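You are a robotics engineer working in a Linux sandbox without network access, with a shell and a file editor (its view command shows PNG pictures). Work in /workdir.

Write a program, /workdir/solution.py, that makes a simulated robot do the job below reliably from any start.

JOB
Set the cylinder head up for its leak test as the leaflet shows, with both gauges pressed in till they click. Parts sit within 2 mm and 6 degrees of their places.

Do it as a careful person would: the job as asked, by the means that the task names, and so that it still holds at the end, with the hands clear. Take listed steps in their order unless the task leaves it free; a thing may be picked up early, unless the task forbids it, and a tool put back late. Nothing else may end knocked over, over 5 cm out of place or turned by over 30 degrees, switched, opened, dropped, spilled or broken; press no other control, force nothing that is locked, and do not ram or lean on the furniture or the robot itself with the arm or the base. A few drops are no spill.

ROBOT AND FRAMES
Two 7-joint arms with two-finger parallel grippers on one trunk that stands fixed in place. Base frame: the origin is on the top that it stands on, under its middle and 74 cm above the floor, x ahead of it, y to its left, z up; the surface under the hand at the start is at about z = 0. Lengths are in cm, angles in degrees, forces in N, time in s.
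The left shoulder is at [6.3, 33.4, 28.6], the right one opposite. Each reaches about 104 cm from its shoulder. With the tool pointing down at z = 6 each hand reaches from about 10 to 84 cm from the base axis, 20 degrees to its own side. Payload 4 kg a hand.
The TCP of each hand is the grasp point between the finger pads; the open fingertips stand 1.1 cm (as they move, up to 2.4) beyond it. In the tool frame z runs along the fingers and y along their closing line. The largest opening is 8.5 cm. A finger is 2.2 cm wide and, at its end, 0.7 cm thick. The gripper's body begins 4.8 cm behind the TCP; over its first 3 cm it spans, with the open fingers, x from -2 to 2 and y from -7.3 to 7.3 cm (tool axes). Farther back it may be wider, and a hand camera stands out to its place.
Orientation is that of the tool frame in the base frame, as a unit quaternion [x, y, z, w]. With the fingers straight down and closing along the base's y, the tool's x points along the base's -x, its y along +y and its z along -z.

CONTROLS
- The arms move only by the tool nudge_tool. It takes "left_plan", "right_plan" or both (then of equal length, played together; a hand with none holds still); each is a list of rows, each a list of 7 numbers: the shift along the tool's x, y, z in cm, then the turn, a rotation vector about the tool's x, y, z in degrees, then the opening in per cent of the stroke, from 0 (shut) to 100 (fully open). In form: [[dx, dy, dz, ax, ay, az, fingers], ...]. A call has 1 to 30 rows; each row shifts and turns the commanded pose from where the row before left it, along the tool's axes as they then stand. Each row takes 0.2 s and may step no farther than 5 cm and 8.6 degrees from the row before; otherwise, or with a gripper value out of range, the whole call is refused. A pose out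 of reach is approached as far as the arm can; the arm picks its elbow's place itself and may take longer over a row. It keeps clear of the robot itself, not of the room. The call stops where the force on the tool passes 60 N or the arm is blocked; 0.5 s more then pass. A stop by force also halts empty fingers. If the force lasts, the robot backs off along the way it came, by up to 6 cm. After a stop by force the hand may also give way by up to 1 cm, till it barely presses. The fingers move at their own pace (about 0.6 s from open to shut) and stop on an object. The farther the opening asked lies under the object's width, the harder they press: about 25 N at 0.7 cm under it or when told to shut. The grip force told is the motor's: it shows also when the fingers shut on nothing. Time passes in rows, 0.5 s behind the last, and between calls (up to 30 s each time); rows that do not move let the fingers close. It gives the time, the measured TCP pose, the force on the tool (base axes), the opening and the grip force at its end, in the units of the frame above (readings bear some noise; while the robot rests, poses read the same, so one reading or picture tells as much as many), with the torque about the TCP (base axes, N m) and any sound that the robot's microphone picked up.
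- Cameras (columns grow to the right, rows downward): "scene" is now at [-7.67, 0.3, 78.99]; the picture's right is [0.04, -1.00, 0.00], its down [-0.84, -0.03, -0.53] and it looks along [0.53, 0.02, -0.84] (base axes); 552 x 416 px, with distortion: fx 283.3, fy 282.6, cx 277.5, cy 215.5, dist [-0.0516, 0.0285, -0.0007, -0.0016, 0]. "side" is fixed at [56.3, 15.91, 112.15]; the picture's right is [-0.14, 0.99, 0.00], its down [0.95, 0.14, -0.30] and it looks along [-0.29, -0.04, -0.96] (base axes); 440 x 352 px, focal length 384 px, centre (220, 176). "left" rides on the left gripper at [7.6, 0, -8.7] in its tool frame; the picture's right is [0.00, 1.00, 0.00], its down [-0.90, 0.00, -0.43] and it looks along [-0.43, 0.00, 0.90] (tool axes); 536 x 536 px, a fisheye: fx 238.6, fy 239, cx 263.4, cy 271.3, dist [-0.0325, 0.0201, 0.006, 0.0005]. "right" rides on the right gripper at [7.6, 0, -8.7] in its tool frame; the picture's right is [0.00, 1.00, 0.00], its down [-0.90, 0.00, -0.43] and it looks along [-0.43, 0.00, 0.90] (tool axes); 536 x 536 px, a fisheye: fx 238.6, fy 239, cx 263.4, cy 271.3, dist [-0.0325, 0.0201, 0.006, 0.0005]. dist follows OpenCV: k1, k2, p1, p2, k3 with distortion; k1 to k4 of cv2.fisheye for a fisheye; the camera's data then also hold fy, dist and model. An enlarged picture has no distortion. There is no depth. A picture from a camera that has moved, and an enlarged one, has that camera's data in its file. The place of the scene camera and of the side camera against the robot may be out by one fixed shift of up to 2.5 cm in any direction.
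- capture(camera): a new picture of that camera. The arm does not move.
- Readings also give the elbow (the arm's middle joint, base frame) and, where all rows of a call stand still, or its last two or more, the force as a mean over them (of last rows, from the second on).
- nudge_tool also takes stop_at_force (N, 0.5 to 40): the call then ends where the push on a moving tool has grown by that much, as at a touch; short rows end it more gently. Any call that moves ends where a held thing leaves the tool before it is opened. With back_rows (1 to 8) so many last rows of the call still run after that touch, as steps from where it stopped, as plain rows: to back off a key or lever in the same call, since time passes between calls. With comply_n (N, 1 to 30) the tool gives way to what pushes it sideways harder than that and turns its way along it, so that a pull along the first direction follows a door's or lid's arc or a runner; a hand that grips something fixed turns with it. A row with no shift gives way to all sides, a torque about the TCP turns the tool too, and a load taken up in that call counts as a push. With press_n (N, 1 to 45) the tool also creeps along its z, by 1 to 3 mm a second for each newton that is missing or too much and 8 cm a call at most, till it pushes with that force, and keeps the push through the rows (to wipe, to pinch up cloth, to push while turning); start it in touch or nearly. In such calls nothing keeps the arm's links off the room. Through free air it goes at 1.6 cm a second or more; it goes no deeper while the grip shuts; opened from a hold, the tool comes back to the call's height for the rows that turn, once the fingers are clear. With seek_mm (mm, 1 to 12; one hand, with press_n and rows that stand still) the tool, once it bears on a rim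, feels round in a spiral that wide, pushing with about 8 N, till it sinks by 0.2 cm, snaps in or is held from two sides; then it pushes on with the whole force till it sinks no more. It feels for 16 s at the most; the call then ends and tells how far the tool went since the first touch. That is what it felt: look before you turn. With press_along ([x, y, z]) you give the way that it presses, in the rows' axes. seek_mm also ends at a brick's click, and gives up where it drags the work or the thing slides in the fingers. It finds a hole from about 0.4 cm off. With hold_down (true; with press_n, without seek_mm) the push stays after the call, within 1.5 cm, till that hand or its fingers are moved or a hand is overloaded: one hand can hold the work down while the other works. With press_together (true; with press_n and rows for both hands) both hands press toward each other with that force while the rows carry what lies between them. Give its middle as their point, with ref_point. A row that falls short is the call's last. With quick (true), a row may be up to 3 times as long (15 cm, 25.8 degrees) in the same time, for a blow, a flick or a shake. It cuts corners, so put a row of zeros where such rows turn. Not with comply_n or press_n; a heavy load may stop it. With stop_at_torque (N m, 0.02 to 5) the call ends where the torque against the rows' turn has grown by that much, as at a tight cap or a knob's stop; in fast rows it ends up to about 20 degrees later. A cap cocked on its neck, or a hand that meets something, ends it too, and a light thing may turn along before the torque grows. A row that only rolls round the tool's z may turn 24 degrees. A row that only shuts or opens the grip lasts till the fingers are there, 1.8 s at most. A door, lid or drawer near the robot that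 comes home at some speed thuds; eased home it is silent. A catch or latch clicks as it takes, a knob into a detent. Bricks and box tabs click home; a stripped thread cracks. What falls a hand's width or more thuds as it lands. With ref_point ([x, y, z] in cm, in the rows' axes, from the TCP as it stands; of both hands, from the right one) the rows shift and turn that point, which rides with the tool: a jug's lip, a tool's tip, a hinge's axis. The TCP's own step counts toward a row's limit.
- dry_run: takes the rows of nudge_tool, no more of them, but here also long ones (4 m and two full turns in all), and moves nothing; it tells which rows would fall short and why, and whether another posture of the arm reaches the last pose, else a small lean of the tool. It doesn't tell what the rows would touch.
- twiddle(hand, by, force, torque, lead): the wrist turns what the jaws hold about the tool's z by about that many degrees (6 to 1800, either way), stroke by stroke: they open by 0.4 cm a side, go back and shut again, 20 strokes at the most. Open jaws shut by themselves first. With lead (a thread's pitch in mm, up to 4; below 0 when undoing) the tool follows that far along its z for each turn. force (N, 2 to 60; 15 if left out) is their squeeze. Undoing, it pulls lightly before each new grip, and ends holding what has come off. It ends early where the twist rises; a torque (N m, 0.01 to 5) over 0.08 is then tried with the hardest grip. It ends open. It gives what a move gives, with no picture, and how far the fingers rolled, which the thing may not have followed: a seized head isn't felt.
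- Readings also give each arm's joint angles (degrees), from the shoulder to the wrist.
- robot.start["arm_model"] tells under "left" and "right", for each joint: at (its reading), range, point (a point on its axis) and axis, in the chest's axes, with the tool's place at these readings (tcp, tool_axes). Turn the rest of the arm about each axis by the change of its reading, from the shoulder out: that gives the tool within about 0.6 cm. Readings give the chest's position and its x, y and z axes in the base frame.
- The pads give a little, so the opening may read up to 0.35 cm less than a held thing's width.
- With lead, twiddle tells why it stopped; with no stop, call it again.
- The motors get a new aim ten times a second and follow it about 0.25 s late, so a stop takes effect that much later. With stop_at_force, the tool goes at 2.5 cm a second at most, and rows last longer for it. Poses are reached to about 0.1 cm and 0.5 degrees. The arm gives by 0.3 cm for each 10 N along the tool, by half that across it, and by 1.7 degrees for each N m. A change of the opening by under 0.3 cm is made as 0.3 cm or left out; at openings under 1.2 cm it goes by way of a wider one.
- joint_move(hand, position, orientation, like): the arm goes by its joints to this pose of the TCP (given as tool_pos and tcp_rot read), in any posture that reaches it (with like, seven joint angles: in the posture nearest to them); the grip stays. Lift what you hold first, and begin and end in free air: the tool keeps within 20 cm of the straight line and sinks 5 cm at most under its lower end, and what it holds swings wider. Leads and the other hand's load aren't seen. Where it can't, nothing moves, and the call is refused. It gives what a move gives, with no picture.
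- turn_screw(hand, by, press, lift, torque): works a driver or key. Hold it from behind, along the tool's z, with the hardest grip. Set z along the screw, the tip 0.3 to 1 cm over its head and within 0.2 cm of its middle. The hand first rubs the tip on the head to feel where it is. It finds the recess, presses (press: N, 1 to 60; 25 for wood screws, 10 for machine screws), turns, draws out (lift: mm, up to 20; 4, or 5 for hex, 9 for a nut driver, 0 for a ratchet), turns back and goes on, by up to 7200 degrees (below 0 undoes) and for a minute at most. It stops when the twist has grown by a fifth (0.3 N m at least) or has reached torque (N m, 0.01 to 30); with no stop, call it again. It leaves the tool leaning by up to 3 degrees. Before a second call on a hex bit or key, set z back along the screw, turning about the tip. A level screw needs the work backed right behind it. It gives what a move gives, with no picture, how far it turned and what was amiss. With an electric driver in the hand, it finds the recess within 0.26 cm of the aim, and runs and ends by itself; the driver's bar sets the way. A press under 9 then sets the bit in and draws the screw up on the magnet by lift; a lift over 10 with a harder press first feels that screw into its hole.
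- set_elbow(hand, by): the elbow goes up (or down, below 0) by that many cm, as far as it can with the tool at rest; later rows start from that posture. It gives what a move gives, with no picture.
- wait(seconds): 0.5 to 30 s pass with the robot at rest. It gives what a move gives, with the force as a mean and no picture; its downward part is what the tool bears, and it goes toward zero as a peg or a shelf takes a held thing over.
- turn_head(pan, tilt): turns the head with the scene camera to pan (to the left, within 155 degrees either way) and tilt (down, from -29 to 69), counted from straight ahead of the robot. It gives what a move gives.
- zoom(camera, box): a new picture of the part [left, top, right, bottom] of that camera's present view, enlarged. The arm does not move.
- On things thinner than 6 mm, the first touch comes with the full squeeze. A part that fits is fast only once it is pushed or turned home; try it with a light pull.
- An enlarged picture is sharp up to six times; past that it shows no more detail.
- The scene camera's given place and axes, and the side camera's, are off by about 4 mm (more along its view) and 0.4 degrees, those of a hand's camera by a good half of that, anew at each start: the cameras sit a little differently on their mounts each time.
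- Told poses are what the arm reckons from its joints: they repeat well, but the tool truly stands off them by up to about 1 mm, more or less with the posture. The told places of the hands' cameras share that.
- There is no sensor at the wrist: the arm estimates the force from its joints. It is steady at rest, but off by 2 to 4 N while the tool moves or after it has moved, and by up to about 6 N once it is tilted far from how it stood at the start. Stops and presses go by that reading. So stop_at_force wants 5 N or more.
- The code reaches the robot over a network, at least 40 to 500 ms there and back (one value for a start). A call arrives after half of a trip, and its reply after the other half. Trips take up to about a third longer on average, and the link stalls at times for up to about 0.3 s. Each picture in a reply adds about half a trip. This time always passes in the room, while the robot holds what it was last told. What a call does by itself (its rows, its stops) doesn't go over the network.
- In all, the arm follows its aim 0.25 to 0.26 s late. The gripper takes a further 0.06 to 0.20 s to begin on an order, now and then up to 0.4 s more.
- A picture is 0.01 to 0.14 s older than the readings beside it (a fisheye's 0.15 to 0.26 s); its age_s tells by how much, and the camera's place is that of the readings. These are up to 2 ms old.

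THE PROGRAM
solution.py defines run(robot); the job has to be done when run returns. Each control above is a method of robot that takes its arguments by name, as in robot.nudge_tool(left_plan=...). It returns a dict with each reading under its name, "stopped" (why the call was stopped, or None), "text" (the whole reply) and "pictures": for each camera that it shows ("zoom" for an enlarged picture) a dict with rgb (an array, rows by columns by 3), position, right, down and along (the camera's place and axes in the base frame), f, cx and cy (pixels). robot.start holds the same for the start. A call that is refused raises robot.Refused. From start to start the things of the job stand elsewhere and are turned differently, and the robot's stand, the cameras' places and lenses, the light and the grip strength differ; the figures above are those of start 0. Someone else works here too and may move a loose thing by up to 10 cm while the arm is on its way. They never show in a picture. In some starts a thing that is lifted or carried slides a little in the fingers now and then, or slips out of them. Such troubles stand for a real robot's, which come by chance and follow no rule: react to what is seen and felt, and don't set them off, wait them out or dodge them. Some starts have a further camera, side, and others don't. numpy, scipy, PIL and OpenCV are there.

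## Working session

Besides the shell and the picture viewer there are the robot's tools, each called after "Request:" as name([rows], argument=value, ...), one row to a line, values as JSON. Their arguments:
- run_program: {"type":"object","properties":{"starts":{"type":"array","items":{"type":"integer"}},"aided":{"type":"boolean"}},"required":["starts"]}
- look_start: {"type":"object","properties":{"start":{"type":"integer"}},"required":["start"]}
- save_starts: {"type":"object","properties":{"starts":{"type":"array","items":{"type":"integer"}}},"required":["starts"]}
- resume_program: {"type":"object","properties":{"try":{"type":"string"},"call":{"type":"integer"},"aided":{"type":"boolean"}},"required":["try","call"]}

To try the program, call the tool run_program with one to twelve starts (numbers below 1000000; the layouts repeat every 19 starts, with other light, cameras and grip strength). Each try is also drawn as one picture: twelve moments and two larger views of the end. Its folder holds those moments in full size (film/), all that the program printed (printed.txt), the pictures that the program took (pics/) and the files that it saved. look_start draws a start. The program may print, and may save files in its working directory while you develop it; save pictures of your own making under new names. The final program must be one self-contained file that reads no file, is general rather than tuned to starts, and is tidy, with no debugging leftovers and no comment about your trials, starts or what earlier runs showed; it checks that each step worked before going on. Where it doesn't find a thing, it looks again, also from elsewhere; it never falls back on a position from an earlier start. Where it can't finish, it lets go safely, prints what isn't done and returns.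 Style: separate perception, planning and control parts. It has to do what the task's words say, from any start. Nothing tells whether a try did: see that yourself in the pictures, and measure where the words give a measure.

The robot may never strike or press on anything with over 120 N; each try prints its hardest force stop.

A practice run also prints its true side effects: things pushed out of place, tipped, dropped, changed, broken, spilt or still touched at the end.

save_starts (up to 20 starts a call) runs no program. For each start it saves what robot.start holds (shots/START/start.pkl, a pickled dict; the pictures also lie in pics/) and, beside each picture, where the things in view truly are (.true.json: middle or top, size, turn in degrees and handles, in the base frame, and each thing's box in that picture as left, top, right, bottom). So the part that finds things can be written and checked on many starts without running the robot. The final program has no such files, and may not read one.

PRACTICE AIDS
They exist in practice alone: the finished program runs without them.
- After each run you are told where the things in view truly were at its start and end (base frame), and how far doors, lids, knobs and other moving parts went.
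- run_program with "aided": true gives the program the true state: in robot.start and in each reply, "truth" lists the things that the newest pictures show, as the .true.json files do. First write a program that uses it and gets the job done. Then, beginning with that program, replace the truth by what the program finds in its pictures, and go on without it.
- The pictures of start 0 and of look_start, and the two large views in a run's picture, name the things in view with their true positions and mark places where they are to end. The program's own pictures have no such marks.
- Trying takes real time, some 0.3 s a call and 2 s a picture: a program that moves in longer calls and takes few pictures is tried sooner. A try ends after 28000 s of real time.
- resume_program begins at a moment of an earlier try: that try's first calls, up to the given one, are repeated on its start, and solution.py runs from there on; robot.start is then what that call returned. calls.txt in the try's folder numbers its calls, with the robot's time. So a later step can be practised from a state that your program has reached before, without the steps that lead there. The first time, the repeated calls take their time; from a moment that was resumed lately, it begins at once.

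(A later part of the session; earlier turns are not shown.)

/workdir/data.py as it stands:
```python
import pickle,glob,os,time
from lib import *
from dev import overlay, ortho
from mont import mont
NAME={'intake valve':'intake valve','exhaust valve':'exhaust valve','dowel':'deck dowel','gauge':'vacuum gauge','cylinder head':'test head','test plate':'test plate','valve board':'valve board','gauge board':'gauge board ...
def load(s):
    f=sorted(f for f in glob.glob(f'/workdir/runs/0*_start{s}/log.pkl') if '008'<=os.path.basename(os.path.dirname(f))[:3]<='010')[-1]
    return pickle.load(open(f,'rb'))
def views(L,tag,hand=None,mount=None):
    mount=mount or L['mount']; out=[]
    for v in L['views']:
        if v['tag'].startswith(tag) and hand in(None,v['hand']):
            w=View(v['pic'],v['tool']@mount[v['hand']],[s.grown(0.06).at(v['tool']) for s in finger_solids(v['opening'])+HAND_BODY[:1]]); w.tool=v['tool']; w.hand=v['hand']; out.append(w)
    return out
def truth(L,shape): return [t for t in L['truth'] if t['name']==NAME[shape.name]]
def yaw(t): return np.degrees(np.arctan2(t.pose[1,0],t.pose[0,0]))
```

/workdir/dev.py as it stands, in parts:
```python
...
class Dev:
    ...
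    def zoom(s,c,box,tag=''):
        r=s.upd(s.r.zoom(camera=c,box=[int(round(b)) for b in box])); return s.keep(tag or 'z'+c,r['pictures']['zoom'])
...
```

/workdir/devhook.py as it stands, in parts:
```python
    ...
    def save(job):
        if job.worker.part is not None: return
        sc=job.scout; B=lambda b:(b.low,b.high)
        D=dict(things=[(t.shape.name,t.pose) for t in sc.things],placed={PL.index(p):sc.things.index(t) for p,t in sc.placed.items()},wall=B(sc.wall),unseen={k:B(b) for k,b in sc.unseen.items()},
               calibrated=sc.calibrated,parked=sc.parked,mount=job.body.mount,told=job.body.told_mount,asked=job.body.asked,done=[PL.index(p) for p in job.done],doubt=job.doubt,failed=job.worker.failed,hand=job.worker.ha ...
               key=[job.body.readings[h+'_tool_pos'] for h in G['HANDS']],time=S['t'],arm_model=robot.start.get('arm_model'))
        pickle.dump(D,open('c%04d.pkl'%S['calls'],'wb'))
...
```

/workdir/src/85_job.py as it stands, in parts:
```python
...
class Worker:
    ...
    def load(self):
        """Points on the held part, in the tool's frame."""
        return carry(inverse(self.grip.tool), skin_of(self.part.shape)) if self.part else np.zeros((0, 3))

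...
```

```bash
cd /workdir; cat src/85_job.py; cat devhook.py mkdev.sh tr.sh rv.py
```

```text
# =============================================================================
# Control: handling the parts
# =============================================================================

POKES = np.vstack([np.zeros((2, 3)), 0.3 * turn(Z, [0, 180, 60, 240, 120, 300]) @ X])      # where a hole is felt for


class Worker:
    """Takes parts and puts them down, with one hand at a time."""

    def __init__(self, body, scout):
        self.body, self.scout = body, scout
        self.hand, self.part, self.grip = HANDS[0], None, None       # the hand at work, what it holds and how
        self.failed = []                                              # tool poses at which a grip went wrong

    @property
    def tool(self):
        return self.body.tool(self.hand)

    def load(self):
        """Points on the held part, in the tool's frame."""
        return carry(inverse(self.grip.tool), skin_of(self.part.shape)) if self.part else np.zeros((0, 3))

    def space(self, *without):
        return self.scout.space(self.hand, without, self.load())

    def check_grip(self):
        if self.part and self.body.opening(self.hand) < 0.1:
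            part, self.part = self.part, None
            raise Trouble(f"the {part.shape.name} slipped out", self.tool[:3, 3])

    def slide(self, *legs, force=TOUCH):
        arrived = self.body.slide(self.hand, *legs, force=force)
        self.check_grip()
        return arrived

    def lift(self, way):
        """Moves away by a shift, also against some drag."""
        goal = shifted(self.tool, way)
        return self.slide((goal, 1.0), force=12) or self.slide((goal, 0.5), force=15)

    def swing(self, options):
        """Goes to the first of these (pose, posture) to which there is a free path; gives its number."""
        self.scout.parked.pop(self.hand, None)
        for number, (tool, posture) in enumerate(options):
            if self.body.swing(self.hand, self.space(), tool, posture):
                self.check_grip()
                return number
        raise Trouble(f"the {self.hand} arm finds no free way")

    def come_clear(self):
        """Brings the hand out into free air."""
        self.check_grip()
        for _ in range(4):
            if self.space().gaps(self.tool) < 1.2:
                self.lift(3 * (Z if self.part else unit(Z - 2 * self.tool[:3, 2])))

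    def release(self):
        """Lets go, and draws the fingers away; gives the part."""
        part, self.part = self.part, None
        self.body.set_opening(self.hand, release_width(self.grip))
        self.lift(5 * Z if self.grip.firm and part.shape is not GAUGE else -5 * self.tool[:3, 2])
        return part

    def take(self, hand, picks):
        """Takes a part by the first of these picks that the arm can get to."""
        body, scout, self.hand = self.body, self.scout, hand
        body.set_opening(hand, max(pick.opening for pick in picks[:4]))
        pick = picks[self.swing([(pick.standoff, pick.posture) for pick in picks[:4]])]
        part, name = pick.part, pick.part.shape.name
        doubted = self.failures(part)
        self.failed.append(pick.tool)
        body.set_opening(hand, pick.opening)
        body.rest(hand)
        seen = spot(body.view(hand, carry(part.pose, skin_of(part.shape)), margin=1.5), part, scout.others(part))
        if seen.score < 0.5 and not doubted:
            raise Trouble(f"the {name} is not where it was", part.middle)
        move = seen.pose @ inverse(part.pose) if seen.score >= 0.5 else pose()
        tool, part.pose = move @ pick.tool, move @ part.pose
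        legs = [(move @ pick.standoff, 1.0), (tool @ pose(-2.5 * Z), 1.0), (tool, 0.25)]
        if self.slide(*legs):
            body.set_opening(hand, 0)
        if not max(pick.grip.width - 0.4, 0.1) < body.opening(hand) < pick.grip.width + 0.3:
            body.set_opening(hand, max(pick.opening, body.opening(hand) + 0.4))
            self.slide((legs[0][0], 1.0), force=15)
            raise Trouble(f"the {name} was not gripped", part.middle)
        self.part, self.grip = part, pick.grip
        scout.things.remove(part)
        if not self.lift(pick.lift):
            raise Trouble(f"the {name} is caught", part.middle)
        body.rest(hand)
        seen = self.held([body.view(hand, carry(self.tool, self.load()), margin=1.5)], self.tool)
        if seen.score > SURE and self.has_slid(inverse(seen.pose) @ self.tool):
            self.grip = replace(self.grip, tool=inverse(seen.pose) @ self.tool)
        self.failed.pop()

    def failures(self, part):
        return sum(clearance(tool[:3, 3], part.solids()) < 3 for tool in self.failed)

    def held(self, views, tool):
        """The held part as these views show it."""
        pads = tool @ pose((fingertip(self.grip.width) - 0.6) * Z)
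        return in_hand(views, self.part.shape, tool @ inverse(self.grip.tool), pads)

    def has_slid(self, hold):
        """Whether the part lies much differently in the hand than it did."""
        shape = self.part.shape
        marks = skin_of(shape, 5.0) if shape is PLATE else np.array([0 * Z, shape.length * Z])
        return norm(carry(inverse(hold), marks) - carry(inverse(self.grip.tool), marks)).max() > 0.9

    def measure(self, place):
        """Finds the held part against its place.  Gives it, what sets the told poses right, and whether it has slid."""
        base, shape = self.scout.one(place.base), self.part.shape
        expected = Thing(shape, self.tool @ inverse(self.grip.tool))
        mouth = self.scout.home(place)[:3, 3] + place.clear * Z
        points = np.vstack([carry(expected.pose, skin_of(shape)), circle(mouth, 3.5)])
        screens = [solid.grown(0.2) for solid in expected.solids()[shape is PLATE:]]
        views = self.scout.both_views(self.hand, base, points[points[:, 2] > DECK - 0.5], screens)
        self.check_grip()
        for view in views:
            view.robot += screens_of([base])
        tool = views[0].camera @ inverse(self.body.mount[self.hand])
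        seen = self.held(views, tool)
        if seen.score < 0.45:
            raise Trouble(f"the {shape.name} does not show in the hand")
        hold = inverse(seen.pose) @ tool
        slid, self.grip = self.has_slid(hold), replace(self.grip, tool=hold)
        return seen, self.tool @ inverse(tool), slid

    def line_up(self, place, put=None):
        """Brings the held part just over its place.  Gives the plan, and the tool's pose at which the part is home."""
        for _ in range(6):
            if put is None:
                puts = plan_insertions(self.space(), place, self.scout.home(place), self.grip)
                put = puts[self.swing([(put.hover, put.posture) for put in puts])]
                self.scout.park(other(self.hand), watching=True)
            _, told, slid = self.measure(place)
            goal = told @ put.home @ self.grip.tool
            over = shifted(goal, (place.clear + 0.7) * Z)
            length, turned = gap(self.tool, over)
            if slid:
                self.lift(HOVER * Z * (length < HOVER) + 0.1 * Z)
                put = None
            elif length < 0.6 and turned < 2:
                return put, goal
            else:
                self.slide((shifted(over, max(self.tool[2, 3] - over[2, 3] - 1.5, 0) * Z), 1.0), (over, 0.5))
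        raise Trouble(f"the {place.shape.name} cannot be lined up")

    def insert(self, place):
        """Puts the held part into its place and lets go of it there."""
        put = None
        for offset in POKES:
            put, goal = self.line_up(place, put)
            goal = shifted(goal, offset)

            def at(height):
                return shifted(goal, height * Z)

            inside = max(place.entry - 0.8, put.short)
            self.slide((at(place.clear + 0.5), 0.3), (at(place.entry + 0.3), 0.4), (at(inside), 0.12), (at(put.short), 0.4))
            if self.tool[2, 3] < goal[2, 3] + max(place.entry - 1.2, put.short + 0.4) and self.has_entered(place):
                if place.push and not put.short:
                    self.push(goal, place.push)
                return self.release()
            self.lift(at(place.clear + 0.7)[:3, 3] - self.tool[:3, 3])
        raise Trouble(f"the {place.shape.name} does not go in")

    def has_entered(self, place):
        """Whether the held part has gone down with the hand, and has not given way in the fingers."""
        seen, home = self.measure(place)[0], self.scout.home(place)
        off = (seen.pose - home)[:3, 3]
        return place.shape is DOWEL or off[2] < place.entry - 0.7 and norm(off[:2]) < 0.7

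    def push(self, goal, force):
        """Pushes down with a force; the arm gives a little for each newton."""
        self.slide((shifted(goal, -(0.4 + 0.035 * force) * Z), 0.12), force=force)

    def press(self, place, force):
        """Presses a part that stands in its place home with the shut fingers."""
        shape, part = place.shape, self.scout.placed[place]
        top = shape.solids[-1].high[2] + fingertip(0)
        fingers = Grip(pose(top * Z, turn(Y, 180)), -1.0)
        self.body.set_opening(self.hand, 0)
        puts = plan_puts(self.space(part), shape, fingers, part.pose[None], 1.0, 0.0, 10)
        goal = puts[self.swing([(put.hover, put.posture) for put in puts])].home @ fingers.tool
        self.slide((shifted(goal, 0.4 * Z), 0.4))
        self.push(pose(goal[:3, 3] + (self.scout.home(place) - part.pose)[2, 3] * Z, goal[:3, :3]), force)
        self.lift(5 * Z)

    def set_downs(self, space, part, grip):
        around = self.scout.one(BOARDS[hand_for(part.shape)]).middle
        return plan_set_downs(space, part, grip, around)

    def put_down(self):
        """Lays the held part on a free spot of the bench; gives that spot."""
        puts = self.set_downs(self.space(), self.part, self.grip)
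        put = puts[self.swing([(put.hover, put.posture) for put in puts])]
        goal = shifted(put.home @ self.grip.tool, (put.short + 0.05) * Z)
        self.slide((shifted(goal, 1.2 * Z), 0.5), (goal, 0.2), force=6)
        part = self.release()
        part.pose = put.home
        self.scout.things.append(part)
        return part.middle


# =============================================================================
# Control: the job
# =============================================================================

class Job:
    """Fills the places in the leaflet's order, and works around what goes wrong."""

    SETBACKS = 14               # so many for one place end the job

    def __init__(self, robot):
        self.body = Body(robot)
        self.scout = Scout(self.body)
        self.worker = Worker(self.body, self.scout)
        self.done, self.doubt, self.unchecked, self.clicks = [], None, None, 0

    def picks(self, hand, part, place=None, ignoring=()):
        """Ways for a hand to take a part so that it can go to that place, or with no place to a free spot."""
        scout, worker = self.scout, self.worker
        scout.make_room(hand, part.middle)
        space = scout.space(hand, [part, *ignoring])
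        if place:
            usable = [grip for grip in grips_of(part.shape) if grip.firm]
            puts = functools.partial(plan_insertions, space, place, scout.home(place))
        else:
            usable, puts = grips_of(part.shape), functools.partial(worker.set_downs, space, part)
        overhangs = solids_of(thing for thing in scout.others(part, *ignoring) if thing.shape not in HOLES)
        return plan_picks(space, part, usable, overhangs, puts, worker.failed)

    def clearing_picks(self, hand, part):
        """Ways to take the loose part that is most in the way of a grip on this one."""
        near = [thing for thing in self.scout.loose() if thing is not part and distance_between(thing, part) < 12]
        for pick in self.picks(hand, part, None, near)[:1] if near else ():
            points = carry(pick.tool @ pose(-np.outer((0, 3, 6), Z)), hand_points(pick.opening, 0.8))
            return self.picks(hand, min(near, key=lambda thing: clearance(points, thing.solids()).min()))
        return []

    def moves(self, place, parts):
        """The kinds of move towards a place, the plainest first, as (hand, what plans the picks, whether direct).

        A part that cannot go there as it lies is first set aside, or else a part that is in its way.
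        """
        hands, plan = (hand_for(place.shape), other(hand_for(place.shape))), functools.partial
        return ([[(hand, plan(self.picks, hand, part, goal), goal) for part in parts]
                 for hand in hands for goal in (place, None)]
                + [[(hand, plan(self.clearing_picks, hand, part), None) for part in parts] for hand in hands])

    def choose(self, place):
        """The hand, its picks and whether they lead straight to the place; what has failed twice comes last."""
        scout, worker = self.scout, self.worker
        parts = sorted(scout.loose(place.shape), key=lambda part: (worker.failures(part), -part.middle[2]))
        free = [part for part in parts if not burdens(part, scout.loose(), scout.things)]
        if not free:
            parts = burdens(parts[0], scout.loose(), scout.things) + parts
        skip = worker.failures((free or parts)[0]) // 2 % 6
        moves = self.moves(place, free or parts)
        for kind in moves[skip:] + moves[:skip]:
            for hand, plan, goal in kind:
                picks = plan() if free or not goal else []
                if picks:
                    return hand, picks, bool(goal)
        raise Trouble(f"no {place.shape.name} can be gripped", parts[0].middle)

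    def tidy_up(self):
        """After a setback: frees the hand, and looks at what has come of it."""
        worker, scout = self.worker, self.scout
        worker.come_clear()
        if worker.part:
            scout.survey(worker.hand, worker.put_down() * (1, 1, 0), 13)
        if self.unchecked:
            self.confirm(self.unchecked)
        if self.doubt is not None:
            where, self.doubt = self.doubt, None
            scout.look_around(worker.hand, where)

    def confirm(self, place):
        """Looks whether a part has come home, presses it there if need be, and notes the place as done."""
        scout, worker, home = self.scout, self.worker, self.scout.home(place)
        ways = [(0.15, 0.1, -1), (-0.1, -0.2, -1), (0.1, -0.15, -1), (-0.2, 0.1, -1)]
        part = scout.placed[place]
        for attempt, way in enumerate(ways):
            seen = scout.inspect(worker.hand, place, way)
            if seen is None:
                continue
            clicked = place.shape is not GAUGE or self.body.clicks > self.clicks or attempt > 1
            if seen.pose[2, 3] < home[2, 3] + 0.2 and clicked:
                part.pose, self.unchecked = home, None
                self.done.append(place)
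                return True
            part.pose = shifted(home, (seen.pose - home)[2, 3] * Z)
            worker.press(place, max(place.push, 8) + 4 * attempt)
        scout.things.remove(scout.placed.pop(place))
        self.unchecked = None
        self.doubt = home[:3, 3] * (1, 1, 0) + DECK * Z
        return False

    def fill(self, place):
        """One move towards filling a place."""
        scout, worker, side = self.scout, self.worker, hand_for(place.shape)
        if not scout.things:
            scout.find_fixtures()
        for hand in reversed(HANDS):
            if hand not in scout.calibrated:
                scout.calibrate(hand)
        self.tidy_up()
        if place in self.done:
            return
        if side in scout.unseen:
            scout.first_look(side)
        if not scout.search(place.shape):
            raise Trouble(f"no {place.shape.name} was found")
        hand, picks, direct = self.choose(place)
        worker.take(hand, picks)
        if direct:
            self.clicks = self.body.clicks
            part = worker.insert(place)
            part.pose = scout.home(place)
            scout.things.append(part)
            scout.placed[place], self.unchecked = part, place
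            self.confirm(place)

    def run(self):
        for place in PLACES:
            for _ in range(self.SETBACKS):
                if place in self.done:
                    break
                try:
                    self.fill(place)
                except Trouble as trouble:
                    print("Setback:", trouble)
                    self.doubt = self.doubt if trouble.where is None else trouble.where
            if place not in self.done:
                break
        self.finish()

    def finish(self):
        """Lets go of what is still held, takes the hands clear and tells what is not done."""
        self.doubt = self.unchecked = None
        try:
            self.tidy_up()
            for hand in HANDS:
                self.scout.park(hand)
        except Trouble as trouble:
            print("Setback:", trouble)
        undone = [place.shape.name for place in PLACES if place not in self.done]
        print("Not done: " + ", ".join(undone) if undone else "The head is set up for its leak test.")


def run(robot):
    Job(robot).run()
"""Development hooks: logs calls and fits, saves overlays and checkpoints."""
import time, pickle, traceback, functools, cv2, numpy as np, os, glob
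def install(G,robot):
    log=open('trace.txt','w'); S=dict(t=0,n=0,calls=0); t0=time.time()
    np.set_printoptions(precision=2,suppress=True,linewidth=200)
    def say(*a): print('%6.1f'%S['t'],*a,file=log,flush=True)
    G['say']=say; G['S']=S
    Body=G['Body']; call=Body.call; gap=G['gap']; angle=G['angle']; Z=G['Z']; inverse=G['inverse']; carry=G['carry']
    def logged_call(self,control,**a):
        try: r=call(self,control,**a)
        except G['Trouble'] as e: say('    REFUSED',str(e)[:200]); raise
        S['t']=r.get('time',S['t']); S['body']=self; S['calls']+=1
        h=a.get('hand') or ('left' if 'left_plan' in a else 'right' if 'right_plan' in a else None)
        if h:
            if control=='joint_move': extra='dq %.0f'%np.abs(self.posture(h)-a['like']).max()
            else: extra='rows %d'%len(a.get(h+'_plan',()))
            say('   ',control[:5],h[0],self.tool(h)[:3,3],'F',self.force(h).round(0),'op',self.opening(h),extra,(r['stopped'] or '')[:110],r.get('heard') or '','REACH' if 'reach' in r['text'] else '')
        elif r.get('heard'): say('    heard',r['heard'])
        return r
    Body.call=logged_call
    view=Body.view
    def logged_view(self,hand,*a,**k):
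        v=view(self,hand,*a,**k); S['n']+=1; v.picture['n']=S['n']
        pickle.dump(dict(pic={k:x for k,x in v.picture.items() if k!='im'},camera=v.camera,tool=self.tool(hand),opening=self.opening(hand),hand=hand,robot=[(type(s).__name__,s.low,s.high,s.where) for s in v.robot]),open('v%03d.pkl'%S['n'],'wb'))
        S['last']=S.get('last','')+' %d%s'%(S['n'],hand[0]); return v
    Body.view=logged_view
    def ns(): return 'v'+S.pop('last','')
    def draw(v,t,col=None):
        im=v.picture.setdefault('im',v.picture['rgb'].copy())
        _,px,_,_,_,vis=G['trace'](v,t.shape,t.pose[None],list(v.robot))
        for u in px[vis]: cv2.circle(im,tuple(np.round(u*16).astype(int)),14,col or((0,255,0) if isinstance(t.shape,G['Turned']) else (255,0,255)),-1,cv2.LINE_AA,4)
        cv2.imwrite('o%03d.jpg'%v.picture['n'],im[...,::-1],[1,92])
    def wrap(name,show):
        f=G.get(name)
        if f is None: return
        def g(*a,**k):
            t=time.time(); r=f(*a,**k)
            try: show(r,time.time()-t,*a,**k)
            except Exception: say(traceback.format_exc())
            return r
        G[name]=g
    def six(a,b):
        d=inverse(a)@b; return d[:3,3],G['rotvec'](d[:3,:3]).round(1)
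    def s_spot(r,dt,v,part,*a,**k): draw(v,r); say('  spot',ns(),r.shape.name,'%.2f'%r.score,r.middle,'d',r.middle-part.middle,'%.1f'%angle(r.axis,part.axis))
    def s_reg(r,dt,v,th,*a,**k):
        draw(r[0],th,(0,200,255)); S['reg']=S.get('reg','')+' %.2f %s'%(r[1],carry(r[0].camera@inverse(v.camera),th.middle)-th.middle)
    def s_hand(r,dt,views,shape,guess,pads):
        for v in views: draw(v,r)
        pickle.dump(dict(shape=shape.name,guess=guess,pads=pads,pose=r.pose,views=[(v.picture['n'],v.camera,[(type(s).__name__,s.low,s.high,s.where) for s in v.robot]) for v in views]),open('h%03d.pkl'%views[0].picture['n'],'wb'))
        say('  in_hand',ns(),'%.2f'%r.score,'tip',r.pose[:3,3],'d',(r.pose-guess)[:3,3],'turn %.1f'%angle(r.axis,guess[:3,2]),'lean %.1f'%angle(r.axis,Z),'| reg'+S.pop('reg',''),'t%.1f'%dt)
    def s_place(r,dt,views,shape,home,highest,screens):
        for v in views: draw(v,r)
        pickle.dump(dict(shape=shape.name,home=home,highest=highest,screens=[(type(s).__name__,s.low,s.high,s.where) for s in screens],views=[(v.picture['n'],v.camera,[(type(s).__name__,s.low,s.high,s.where) for s in v.robot]) for v in views]),open('p%03d.pkl'%views[0].picture['n'],'wb'))
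        say('  in_place',ns(),shape.name,'%.2f'%r.score,(r.pose-home)[:3,3],'lean %.1f'%angle(r.axis,Z),'| reg'+S.pop('reg',''))
    def s_parts(r,dt,views,wanted,middle,reach,things):
        pickle.dump(dict(wanted={k.name:n for k,n in wanted.items()},middle=middle,reach=reach,things=[(t.shape.name,t.pose) for t in things],views=[v.picture['n'] for v in views]),open('f%03d.pkl'%views[0].picture['n'],'wb'))
        say('  found',ns(),list(wanted.values()),['%s %.2f %s %.0f'%(p.shape.name[0],p.score,p.middle.round(1),angle(p.axis,Z)) for p in r],'t%.0f'%dt)
    def s_fix(r,dt,*a,**k): say('  fixture',r.shape.name,'%.2f'%r.score,r.middle,'t%.0f'%dt)
    def s_cal(r,dt,*a,**k): say('  calibrate',ns(),*six(np.eye(4),r[0]),'%.2f'%r[1].score,r[1].middle)
    def s_picks(r,dt,space,part,grips,*a,**k):
        d=lambda p:'w%.1f pitch %.0f op %.1f cost %.1f z%s lift %s'%(p.grip.width,np.degrees(np.arctan2(-p.grip.tool[0,2],-p.grip.tool[2,2])),p.opening,p.cost,p.tool[:3,2],p.lift)
        say('  picks',part.shape.name,part.middle,'%.0f'%angle(part.axis,Z),len(r),d(r[0]) if r else '','t%.1f'%dt)
    for n,f in dict(spot=s_spot,register=s_reg,in_hand=s_hand,in_place=s_place,find_parts=s_parts,find_fixture=s_fix,calibrate=s_cal,plan_picks=s_picks).items(): wrap(n,f)
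    G['draw']=draw
    def method(cls,name):
        f=getattr(cls,name)
        def g(self,*a,**k):
            if name=='fill': save(self)
            say(name.upper(),*[x if isinstance(x,(str,int,float)) else getattr(getattr(x,'shape',None),'name',x if isinstance(x,np.ndarray) and x.size<4 else '') for x in a],'| call %d real %.0f'%(S['calls'],time.time()-t0))
            try: return f(self,*a,**k)
            except G['Trouble'] as e:
                if not getattr(e,'said',0): say('!! TROUBLE',e); e.said=1
                raise
            except Exception:
                say(traceback.format_exc()); raise
        setattr(cls,name,g)
    for cls in('Scout','Worker','Job'):
        for name in('survey','take','insert','fill','confirm','press','put_down','finish','audit'):
            if hasattr(G[cls],name): method(G[cls],name)
    # checkpoints
    shapes={v.name:v for v in G.values() if isinstance(v,(G['Rigid'],G['Turned']))}; PL=G['PLACES']
    def save(job):
        if job.worker.part is not None: return
        sc=job.scout; B=lambda b:(b.low,b.high)
        D=dict(things=[(t.shape.name,t.pose) for t in sc.things],placed={PL.index(p):sc.things.index(t) for p,t in sc.placed.items()},wall=B(sc.wall),unseen={k:B(b) for k,b in sc.unseen.items()},
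               calibrated=sc.calibrated,parked=sc.parked,mount=job.body.mount,told=job.body.told_mount,asked=job.body.asked,done=[PL.index(p) for p in job.done],doubt=job.doubt,failed=job.worker.failed,hand=job.worker.hand,calls=S['calls'],n=S['n'],
               key=[job.body.readings[h+'_tool_pos'] for h in G['HANDS']],time=S['t'],arm_model=robot.start.get('arm_model'))
        pickle.dump(D,open('c%04d.pkl'%S['calls'],'wb'))
    init=G['Job'].__init__
    def resumed(job,robot):
        init(job,robot); t=robot.start.get('time',0)
        if t<1: return
        best=None
        for f in sorted(glob.glob('/workdir/runs/*/c[0-9]*.pkl')):
            D=pickle.load(open(f,'rb')); d=np.abs(np.array(D['key'])-[robot.start[h+'_tool_pos'] for h in G['HANDS']]).max()+0.02*abs(D['time']-t)
            if best is None or d<best[0]: best=d,f,D
        d,f,D=best; say('RESUME',f,d); sc=job.scout; Box=G['Box']
        sc.things=[G['Thing'](shapes[n],P) for n,P in D['things']]; sc.placed={PL[i]:sc.things[j] for i,j in D['placed'].items()}
        sc.wall=Box(*D['wall']); sc.unseen={k:Box(*b) for k,b in D['unseen'].items()}; sc.calibrated=D['calibrated']; sc.parked=D['parked']
        job.body.mount=D['mount']; job.body.told_mount=D['told']; job.body.asked=D['asked']; job.done=[PL[i] for i in D['done']]; job.doubt=D['doubt']; job.worker.failed=D['failed']; job.worker.hand=D['hand']; S['calls']=D['calls']+2
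    G['Job'].__init__=resumed
#!/bin/bash
# solution.py = library + logging hooks (+ an optional experiment file)
cd /workdir; ./build.sh
{ cat lib.py; cat <<'X'

_run=run
def run(robot):
    import sys; sys.path.insert(0,'/workdir'); import devhook; devhook.install(globals(),robot)
    return globals().get('experiment',_run)(robot)
X
[ -n "$1" ] && cat $1; } > solution.py
#!/bin/bash
# condensed trace: tr.sh dir [from_time to_time] [all]
awk -v a=${2:-0} -v b=${3:-99999} '$1+0>=a && $1+0<=b' runs/$1/trace.txt | { if [ -z "$4" ]; then grep -vE '^ *[0-9.]+ +(nudge|joint) .*(rows|dq) [0-9]+ *$' | grep -vE 'FILL|CONFIRM|TAKE'; else cat; fi; } | sed -E 's/ +/ /g; s/\[ /[/g; s/ \]/]/g; s/ valve//' | cut -c1-${W:-200}
from data import *
SH={s.name:s for s in(HEAD,LEAFLET,VALVE_BOARD,GAUGE_BOARD,INTAKE,EXHAUST,DOWEL,GAUGE,PLATE)}
np.set_printoptions(precision=2,suppress=True,linewidth=200)
def sol(L): return [{'Box':Box,'Cylinder':Cylinder}[t](a,b,w) for t,a,b,w in L]
def getview(d,n,camera=None,robot=None):
    D=pickle.load(open(f'/workdir/runs/{d}/v{n:03d}.pkl','rb')); v=View(D['pic'],D['camera'] if camera is None else camera,sol(D['robot'] if robot is None else robot)); v.tool=D['tool']; v.opening=D['opening']; v.hand=D['hand']; return v
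def rec(d,kind,n):
    R=pickle.load(open(f'/workdir/runs/{d}/{kind}{n:03d}.pkl','rb'))
    R['views']=[getview(d,*(x if isinstance(x,tuple) else (x,))) for x in R['views']]
    if 'shape' in R: R['shape']=SH[R['shape']]
    if 'things' in R: R['things']=[Thing(SH[k],P) for k,P in R['things']]
    if 'screens' in R: R['screens']=sol(R['screens'])
    return R
def state(d,last=-1):
    D=pickle.load(open(sorted(glob.glob(f'/workdir/runs/{d}/c[0-9]*.pkl'))[last],'rb')); D['things']=[Thing(SH[k],P) for k,P in D['things']]; return D
def rect(v,P,x,y,z,half,k=60):
    g=np.arange(-half,half,1/k)+.5/k; U,V=np.meshgrid(g,g); im=sample(v.rgb,v.project(carry(P,np.stack([x+U,y-V,z+0*U],-1).reshape(-1,3))).reshape(len(g),len(g),2)).astype(np.uint8).copy()
    def px(a,b): return (int(round(((a-x)+half)*k*16)),int(round((half-(b-y))*k*16)))
    return im,px
def show(v,things,size=470):
    im=v.picture['rgb'].copy(); s=size/max(im.shape); im=cv2.resize(im,None,fx=s,fy=s)
    for t in things:
        _,px,_,_,_,vis=trace(v,t.shape,t.pose[None],list(v.robot))
        for u in px[vis]: cv2.circle(im,tuple(np.round(((u+.5)*s-.5)*16).astype(int)),14,(0,255,0) if isinstance(t.shape,Turned) else (255,0,255),-1,cv2.LINE_AA,4)
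    return im
```

```bash
cd /workdir; W=170 ./tr.sh 015_start9 1000 1700 | head -120
```

```text
1016.5 picks exhaust [45.97 39.82 0.83] 83 8 w2.7 pitch -75 op 4.3 cost 2.9 z[0.13 -0. -0.99] lift [0. 0. 4.] t2.4
1025.4 spot v 137l 138l 139l 140l 141l 142l exhaust 0.84 [45.93 39.81 0.83] d [-0.04 -0.01 0.] 0.1
1036.0 in_hand v 143l 0.88 tip [50.25 39.83 4.31] d [-0.03 -0.01 -0.] turn 0.1 lean 82.5 | reg t0.0
1036.0 INSERT exhaust | call 598 real 533
1047.7 in_hand v 144l 145r 0.72 tip [25.57 7.47 13.6] d [-0.14 0.05 0.08] turn 0.9 lean 0.9 | reg 0.55 [0.05 -0.03 0.] 0.49 [-0.01 0.08 0.03] t4.5
1056.6 in_hand v 146l 147r 0.79 tip [25.53 7.52 11.28] d [-0.03 -0.01 0.01] turn 0.7 lean 0.6 | reg 0.47 [0.08 -0.01 -0.] 0.49 [-0.02 0.07 0.02] t1.9
1061.5 in_hand v 148l 149r 0.77 tip [25.51 7.58 11.33] d [0.02 -0.01 0.04] turn 0.2 lean 0.2 | reg 0.50 [0.06 -0.04 0.01] 0.51 [-0.02 0.08 0.03] t0.0
1069.3 in_hand v 150l 151r 0.37 tip [25.47 7.51 3.41] d [-0. 0. -0.05] turn 0.2 lean 0.2 | reg 0.06 [0. -0. -0.] 0.52 [-0.04 0.05 0.02] t4.0
1069.3 !! TROUBLE the exhaust does not show in the hand
1079.3 PUT_DOWN | call 623 real 567
1095.4 SURVEY left [45.85 39.86 0.] 13 | call 629 real 573
1120.8 picks exhaust [45.94 39.8 0.83] 83 10 w2.7 pitch -75 op 4.3 cost 3.0 z[0.1 0.09 -0.99] lift [0. 0. 4.] t2.9
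1130.4 spot v 152l 153l 154l 155l 156l 157l exhaust 0.84 [45.92 39.76 0.83] d [-0.02 -0.04 0.] 0.0
1142.1 in_hand v 158l 0.84 tip [49.05 42.83 4.28] d [-0.03 -0.02 0.01] turn 0.0 lean 83.0 | reg t0.0
1142.1 INSERT exhaust | call 661 real 590
1151.7 in_hand v 159l 160r 0.67 tip [25.55 7.47 13.59] d [-0.15 0.05 0.04] turn 0.8 lean 0.9 | reg 0.56 [0.05 -0.03 0.01] 0.47 [-0. 0.08 0.02] t4.4
1160.3 in_hand v 161l 162r 0.74 tip [25.45 7.56 11.35] d [-0.02 0.03 0.01] turn 0.2 lean 0.4 | reg 0.51 [0.06 -0.04 0.01] 0.50 [-0.02 0.08 0.02] t4.0
1172.1 in_hand v 163l 164r 0.39 tip [25.46 7.55 3.42] d [0.01 0.01 -0.03] turn 0.1 lean 0.3 | reg 0.05 [0. -0. -0.] 0.53 [-0.04 0.05 0.02] t2.8
1172.1 !! TROUBLE the exhaust does not show in the hand
1180.7 PUT_DOWN | call 680 real 619
1195.7 SURVEY left [45.85 39.86 0.] 13 | call 686 real 626
1227.1 picks exhaust [46.01 39.72 0.83] 83 8 w2.7 pitch -75 op 4.3 cost 2.9 z[0.13 -0. -0.99] lift [0. 0. 4.] t2.6
1238.2 spot v 165l 166l 167l 168l 169l 170l exhaust 0.84 [45.98 39.71 0.83] d [-0.03 -0.01 0.] 0.1
1248.7 in_hand v 171l 0.85 tip [50.37 39.67 4.25] d [-0.02 0.03 -0.] turn 0.2 lean 82.5 | reg t0.0
1248.7 INSERT exhaust | call 721 real 645
1259.3 in_hand v 172l 173r 0.68 tip [25.56 7.41 13.63] d [-0.16 0.01 0.08] turn 0.8 lean 0.7 | reg 0.55 [0.06 -0.02 -0.] 0.51 [0. 0.08 0.03] t3.7
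1267.3 in_hand v 174l 175r 0.68 tip [25.49 7.54 11.27] d [-0.03 0.02 0.02] turn 0.3 lean 0.5 | reg 0.48 [0.07 -0. -0.01] 0.50 [-0.02 0.07 0.02] t3.0
1281.3 in_hand v 176l 177r 0.48 tip [25.44 7.36 3.44] d [-0.03 -0.19 -0.07] turn 1.5 lean 1.4 | reg 0.01 [-0. -0. -0.] 0.54 [-0.04 0.05 0.02] t2.7
1296.3 in_place v 178l 179r exhaust 0.75 [-0. 0. -0.05] lean 0.0 | reg 0.89 [0.01 -0. 0.01] 0.58 [-0.01 0.11 0.03]
1296.3 SURVEY right [29.53 -33.84 0.] 24 | call 749 real 676
1333.5 fixture gauge board 0.89 [29.61 -34.09 1.4] t3
1333.5 found v 180r 181r 182r 183r 184r [1] ['t 0.80 [39.8 -37.4 2.4] 1'] t7
1333.5 found v [2] ['g 0.96 [22.5 -34.5 2.7] 1', 'g 0.94 [21.9 -42. 2.7] 1'] t1
1333.5 found v [2] ['d 0.82 [23.1 -28. 1.7] 0', 'd 0.84 [23.4 -23.4 1.7] 0'] t1
1333.5 picks dowel [23.45 -23.37 1.7] 0 12 w1.2 pitch -15 op 2.8 cost 2.6 z[-0.25 -0.07 -0.97] lift [0. 0. 4.] t2.0
1355.4 spot v 185r dowel 0.87 [23.43 -23.53 1.71] d [-0.02 -0.15 0.] 0.0
1365.5 in_hand v 186r 0.77 tip [23.41 -23.57 4.44] d [-0.01 -0. 0.01] turn 0.0 lean 0.1 | reg t0.0
1365.5 INSERT dowel | call 800 real 714
1372.3 in_hand v 187r 188l 0.69 tip [31.58 -11.43 13.62] d [-0.07 0.03 0.06] turn 0.1 lean 0.4 | reg 0.34 [0.02 -0.02 -0.] 0.55 [0.06 -0.02 0.] t2.1
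1378.7 in_hand v 189r 190l 0.69 tip [31.58 -11.38 11.27] d [-0.03 0.01 -0.] turn 0.1 lean 0.1 | reg 0.21 [0.01 0. -0.] 0.53 [0.06 -0.02 0.] t2.6
1387.2 in_hand v 191r 192l 0.57 tip [30.43 -11.08 9.31] d [-1.16 0.3 -0.35] turn 39.7 lean 39.8 | reg 0.26 [0.01 0.01 -0.] 0.58 [0.06 -0.02 0.] t2.6
1392.2 nudge r [31.71 -11.41 13.57] F [-0. 1. 3.] op 1.2 rows 9 stopped in row 7 (right hand): the force on the tool changed by as much as was asked; the commanded pose n
1402.0 in_place v 193r 194l dowel 0.73 [0.03 0.01 0.03] lean 0.1 | reg 0.90 [0.07 -0.05 -0.] 0.57 [0.07 -0.03 0.]
1402.0 picks dowel [23.1 -28.02 1.7] 0 14 w1.2 pitch -15 op 2.8 cost 2.9 z[-0.26 0. -0.97] lift [0. 0. 4.] t3.8
1411.6 spot v 195r dowel 0.90 [23.06 -28.02 1.7] d [-0.03 -0.01 0.] 0.0
1421.7 in_hand v 196r 0.82 tip [23.05 -28.05 4.39] d [0.01 0. -0.01] turn 0.0 lean 0.2 | reg t0.0
1421.7 INSERT dowel | call 836 real 748
1431.1 in_hand v 197r 198l 0.79 tip [23.62 11.37 13.61] d [-0. 0.01 0.02] turn 0.2 lean 0.1 | reg 0.85 [0.04 -0. -0.] 0.56 [0.02 -0.05 0.01] t0.0
1435.5 in_hand v 199r 200l 0.73 tip [23.68 11.35 11.25] d [-0. 0.01 -0.01] turn 0.0 lean 0.2 | reg 0.82 [0.02 0.01 -0.] 0.46 [0.03 -0.04 0.] t2.6
1442.8 in_hand v 201r 202l 0.77 tip [23.45 11.31 10.83] d [-0.11 -0.09 1.12] turn 42.7 lean 42.5 | reg 0.82 [0.03 -0.01 -0.] 0.40 [0.03 -0.04 0.] t1.1
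1446.7 nudge r [23.53 11.37 13.63] F [-1. -0. 2.] op 1.2 rows 9 stopped in row 8 (right hand): the force on the tool changed by as much as was asked; the commanded pose n
1455.8 in_place v 203r 204l dowel 0.84 [-0.02 0.01 0.08] lean 0.1 | reg 0.91 [0.07 -0.03 0.01] 0.61 [0.03 -0.05 0.]
1455.8 picks test plate [39.84 -37.42 2.36] 1 6 w2.0 pitch -0 op 3.6 cost 1.4 z[0.02 -0. -1.] lift [0. 0. 4.] t0.6
1466.2 spot v 205r test plate 0.73 [39.77 -37.39 2.37] d [-0.07 0.03 0.01] 0.2
1476.1 in_hand v 206r 0.76 tip [39.76 -37.41 5.58] d [0.01 -0. 0.14] turn 0.6 lean 0.1 | reg t2.5
1476.1 INSERT test plate | call 872 real 776
1486.0 in_hand v 207r 208l 0.49 tip [27.65 -0.08 15.24] d [-0.06 -0. 0.08] turn 0.7 lean 0.6 | reg 0.83 [0.09 -0.05 -0.01] 0.54 [0.06 -0.03 0.] t8.1
1498.4 in_hand v 209r 210l 0.46 tip [27.61 0.02 12.88] d [-0.01 0.01 0.01] turn 0.1 lean 0.1 | reg 0.80 [0.07 -0.03 -0.01] 0.45 [0.07 -0.02 0.] t8.0
1516.0 in_hand v 211r 212l 0.48 tip [27.59 -0. 10.68] d [-0.02 0.01 0.01] turn 0.2 lean 0.3 | reg 0.67 [0.1 -0.05 -0.] 0.43 [0.07 -0.02 0.] t7.4
1525.8 nudge r [27.47 0.03 15.18] F [0. 0. 1.] op 2.2 rows 9 stopped in row 6 (right hand): the force on the tool changed by as much as was asked; the commanded pose now 
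1537.0 in_place v 213r 214l test plate 0.61 [-0.01 0.02 0.09] lean 0.1 | reg 0.84 [0.07 -0.08 -0.] 0.40 [0.07 -0. -0.]
1537.0 picks gauge [22.54 -34.5 2.7] 1 6 w4.2 pitch -30 op 5.8 cost 1.4 z[-0.43 -0.23 -0.87] lift [0. 0. 4.] t2.7
1546.0 spot v 215r gauge 0.94 [22.47 -34.53 2.71] d [-0.07 -0.03 0.01] 0.0
1556.6 in_hand v 216r 0.81 tip [22.82 -34.36 4.57] d [0.34 0.17 0.12] turn 0.5 lean 1.1 | reg t0.2
1556.6 INSERT gauge | call 912 real 837
1563.8 in_hand v 217r 218l 0.69 tip [27.72 -6.3 16.14] d [-0.05 -0.01 0.02] turn 0.1 lean 0.1 | reg 0.68 [0.08 -0.05 -0.01] 0.57 [0.07 0.02 -0.01] t3.3
1571.4 in_hand v 219r 220l 0.70 tip [27.6 -6.14 13.95] d [0.04 0. 0.01] turn 0.2 lean 0.2 | reg 0.54 [0.02 -0.01 -0.] 0.57 [0.07 0.02 -0.01] t2.5
1579.9 in_hand v 221r 222l 0.67 tip [27.63 -6.16 12.03] d [0.05 -0. 0.02] turn 0.1 lean 0.1 | reg 0.58 [0.01 0.02 -0.] 0.44 [0.07 0.03 -0.02] t3.5
1587.0 nudge r [28.36 -6.16 16.96] F [-0. -0. 2.] op 4.12 rows 14 stopped in row 13 (right hand): the force on the tool changed by as much as was asked; the commanded pos
1596.8 in_place v 223r 224l gauge 0.88 [-0.01 0.01 0.05] lean 0.2 | reg 0.70 [0.02 -0.02 -0.] 0.46 [0.01 0.03 -0.01]
1596.8 picks gauge [21.92 -42.04 2.7] 1 18 w4.2 pitch -15 op 5.8 cost 1.4 z[-0.21 0.13 -0.97] lift [0. 0. 4.] t3.6
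1606.9 spot v 225r gauge 0.94 [21.88 -41.98 2.71] d [-0.04 0.06 0.] 0.1
1618.6 in_hand v 226r 0.87 tip [22.03 -42.18 4.48] d [0.25 -0.19 0.08] turn 1.4 lean 1.7 | reg t0.5
1618.6 INSERT gauge | call 949 real 879
1627.1 in_hand v 227r 228l 0.82 tip [27.71 6.16 16.16] d [0.04 -0.01 0.] turn 0.4 lean 0.4 | reg 0.72 [0.02 -0.03 -0.01] 0.42 [0. 0.03 -0.] t0.1
1631.4 in_hand v 229r 230l 0.76 tip [27.65 6.2 13.88] d [0.01 -0. 0.] turn 0.1 lean 0.5 | reg 0.56 [0.03 -0.01 -0.01] 0.45 [0. 0.02 -0.01] t0.0
1636.4 in_hand v 231r 232l 0.83 tip [27.63 6.23 12.] d [0.05 -0. 0.01] turn 0.2 lean 0.2 | reg 0.58 [0. -0.01 -0.] 0.46 [0.01 0.02 -0.01] t0.1
1640.5 nudge r [27.91 6.24 17.09] F [-1. -2. 4.] op 4.2 rows 14 stopped in row 14 (right hand): the force on the tool changed by as much as was asked; the commanded pose 
1649.8 in_place v 233r 234l gauge 0.91 [-0.02 -0.03 0.04] lean 0.2 | reg 0.70 [0.02 -0.07 -0.01] 0.40 [0. 0.01 -0.01]
1649.8 FINISH | call 973 real 901
```

```bash
cd /workdir; ls shots | head -30; ls shots/0 shots/0/pics 2>/dev/null; python3 -c "
import json,glob
f=sorted(glob.glob('shots/0/**/*scene*.true.json',recursive=True))[0]
D=json.load(open(f))
for t in (D if isinstance(D,list) else D.get('things',D)): print(str(t)[:260])
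"; ls runs/015_start9 | grep -v -E '^[vohpfc][0-9]+' 
```

```text
0
1
10
1000
11
12
13
14
15
16
17
18
19
2
3
34
4
5
6
7
8
9
shots/0:
pics
start.pkl

shots/0/pics:
000_left.json
000_left.png
000_left.true.json
000_right.json
000_right.png
000_right.true.json
000_scene.json
000_scene.png
000_scene.true.json
000_side.json
000_side.png
000_side.true.json
{'name': 'intake valve', 'centre': [26.7, 40.7, 0.9], 'size': [3.2, 3.2, 8.8], 'yaw': -180.0, 'tilt': 81, 'foot_top_z': [-1.5, 3.4], 'box': [137, 249, 169, 260]}
{'name': 'intake valve', 'centre': [37.0, 36.6, 4.8], 'size': [3.2, 3.2, 8.8], 'yaw': -90.0, 'tilt': 0, 'foot_top_z': [0.4, 9.2], 'box': [161, 209, 174, 224]}
{'name': 'intake valve', 'centre': [25.3, 32.0, 0.9], 'size': [3.2, 3.2, 8.8], 'yaw': -135.0, 'tilt': 81, 'foot_top_z': [-2.0, 3.8], 'box': [165, 254, 195, 272]}
{'name': 'intake valve', 'centre': [35.4, 21.7, 2.5], 'size': [3.2, 3.2, 8.8], 'yaw': -110.0, 'tilt': 58, 'foot_top_z': [-1.3, 6.4], 'box': [206, 225, 227, 241]}
{'name': 'exhaust valve', 'centre': [37.0, 41.8, 4.8], 'size': [2.7, 2.7, 8.8], 'yaw': -90.0, 'tilt': 0, 'foot_top_z': [0.4, 9.2], 'box': [145, 209, 158, 224]}
{'name': 'exhaust valve', 'centre': [31.0, 36.6, 4.8], 'size': [2.7, 2.7, 8.8], 'yaw': -90.0, 'tilt': 0, 'foot_top_z': [0.4, 9.2], 'box': [157, 226, 169, 241]}
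{'name': 'exhaust valve', 'centre': [42.5, 33.4, 0.8], 'size': [2.7, 2.7, 8.8], 'yaw': 175.0, 'tilt': 83, 'foot_top_z': [-1.3, 2.9], 'box': [174, 208, 202, 216]}
{'name': 'exhaust valve', 'centre': [31.0, 26.2, 4.8], 'size': [2.7, 2.7, 8.8], 'yaw': -90.0, 'tilt': 0, 'foot_top_z': [0.4, 9.2], 'box': [192, 228, 203, 243]}
{'name': 'deck dowel', 'centre': [29.1, -22.8, 1.7], 'size': [1.2, 1.2, 2.6], 'yaw': -45.0, 'tilt': 0, 'foot_top_z': [0.4, 3.0], 'box': [361, 251, 366, 257]}
{'name': 'deck dowel', 'centre': [35.1, -11.7, 1.3], 'size': [1.2, 1.2, 2.6], 'yaw': 124.0, 'tilt': 0, 'foot_top_z': [0.0, 2.6], 'box': [323, 233, 328, 240]}
{'name': 'test plate', 'centre': [47.0, -23.4, 3.6], 'size': [25.2, 11.2, 4.5], 'yaw': -168.0, 'tilt': 6, 'foot_top_z': [0.0, 7.2], 'box': [332, 177, 389, 240]}
{'name': 'vacuum gauge', 'centre': [29.4, -29.4, 2.7], 'size': [4.2, 4.2, 4.6], 'yaw': -87.0, 'tilt': 0, 'foot_top_z': [0.4, 5.0], 'box': [379, 243, 395, 259]}
{'name': 'vacuum gauge', 'centre': [25.2, -41.3, 2.3], 'size': [4.2, 4.2, 4.6], 'yaw': -4.0, 'tilt': 0, 'foot_top_z': [0.0, 4.6], 'box': [420, 258, 438, 274]}
{'name': 'valve board', 'centre': [34.0, 34.0, 1.7], 'size': [21.0, 12.0, 3.4], 'yaw': -90.0, 'tilt': 0, 'foot_top_z': [0.0, 3.4], 'box': [140, 215, 217, 255]}
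{'name': 'test head', 'centre': [32.5, 5.0, 5.3], 'size': [28.0, 15.0, 10.6], 'yaw': -90.0, 'tilt': 0, 'foot_top_z': [0.0, 10.6], 'box': [224, 207, 318, 268]}
{'name': 'leak test leaflet', 'centre': [60.3, 10.2, 13.3], 'size': [42.0, 19.3, 26.5], 'yaw': -92.0, 'tilt': 0, 'foot_top_z': [0.0, 26.5], 'box': [190, 102, 329, 200]}
calls.txt
film
film.png
pics
printed.txt
solution.py
trace.txt
```

```bash
cd /workdir; ls runs; ls runs/001* | head; ls tmp | head -60; ls runs/001*/pics | head -20
```

```text
002_start0
003_start0
005_start0
006_start15
006_start2
007_start12
008_start12
008_start15
009_start0
009_start1
009_start10
009_start11
009_start2
009_start3
009_start4
009_start5
009_start6
009_start7
009_start8
009_start9
010_start0
010_start1
010_start11
010_start13
010_start14
010_start16
010_start17
010_start18
010_start2
010_start4
010_start6
011_start7
011_start8
012_start8
013_start8
014_start8
015_start7
015_start9
a.png
arm.py
b.png
core1.py
e1.py
fithead.py
fitplate.py
fix0.pkl
fix1.pkl
fix10.pkl
fix11.pkl
fix12.pkl
fix13.pkl
fix14.pkl
fix15.pkl
fix16.pkl
fix17.pkl
fix18.pkl
fix2.pkl
fix3.pkl
fix4.pkl
fix5.pkl
fix6.pkl
fix7.pkl
fix8.pkl
fix9.pkl
g.png
g.py
o1
o2
sc.py
src_ctx3
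sv.py
t1.py
t10.py
t11.py
t12.py
t13.py
t2.py
t3.py
t4.py
t5.py
t6.py
t7.py
t8.py
t9.py
v.png
wall.py
world0.pkl
world1.pkl
world10.pkl
world11.pkl
world12.pkl
world13.pkl
world14.pkl
world15.pkl
world16.pkl
world17.pkl
world18.pkl
world2.pklls: cannot access 'runs/001*': No such file or directory
ls: cannot access 'runs/001*/pics': No such file or directory
```

```bash
cd /workdir; ls runs/002_start0/pics runs/003_start0/pics | head -60
```

```text
runs/002_start0/pics:
000_left.json
000_left.png
000_right.json
000_right.png
000_scene.json
000_scene.png
000_side.json
000_side.png
002_zoom.json
002_zoom.png
003_zoom.json
003_zoom.png
005_zoom.json
005_zoom.png
006_zoom.json
006_zoom.png
007_zoom.json
007_zoom.png
008_zoom.json
008_zoom.png
009_zoom.json
009_zoom.png
010_zoom.json
010_zoom.png

runs/003_start0/pics:
000_left.json
000_left.png
000_right.json
000_right.png
000_scene.json
000_scene.png
000_side.json
000_side.png
004_left.json
004_left.png
005_left.json
005_left.png
006_zoom.json
006_zoom.png
007_zoom.json
007_zoom.png
008_zoom.json
008_zoom.png
009_zoom.json
009_zoom.png
011_left.json
011_left.png
012_zoom.json
012_zoom.png
013_zoom.json
013_zoom.png
015_zoom.json
015_zoom.png
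017_zoom.json
017_zoom.png
022_left.json
022_left.png
023_zoom.json
```

```bash
cd /workdir; python3 -c "
from PIL import Image
import glob
fs=sorted(glob.glob('runs/002_start0/pics/*zoom.png'))
for f in fs: print(f, Image.open(f).size)
ims=[Image.open(f).convert('RGB') for f in fs[:2]]
W=sum(i.width for i in ims); H=max(i.height for i in ims)
o=Image.new('RGB',(W,H)); x=0
for i in ims: o.paste(i,(x,0)); x+=i.width
o.save('tmp/a.png')"
```

```text
runs/002_start0/pics/002_zoom.png (552, 417)
runs/002_start0/pics/003_zoom.png (552, 417)
runs/002_start0/pics/005_zoom.png (552, 417)
runs/002_start0/pics/006_zoom.png (552, 417)
runs/002_start0/pics/007_zoom.png (552, 417)
runs/002_start0/pics/008_zoom.png (552, 417)
runs/002_start0/pics/009_zoom.png (552, 417)
runs/002_start0/pics/010_zoom.png (552, 417)
```

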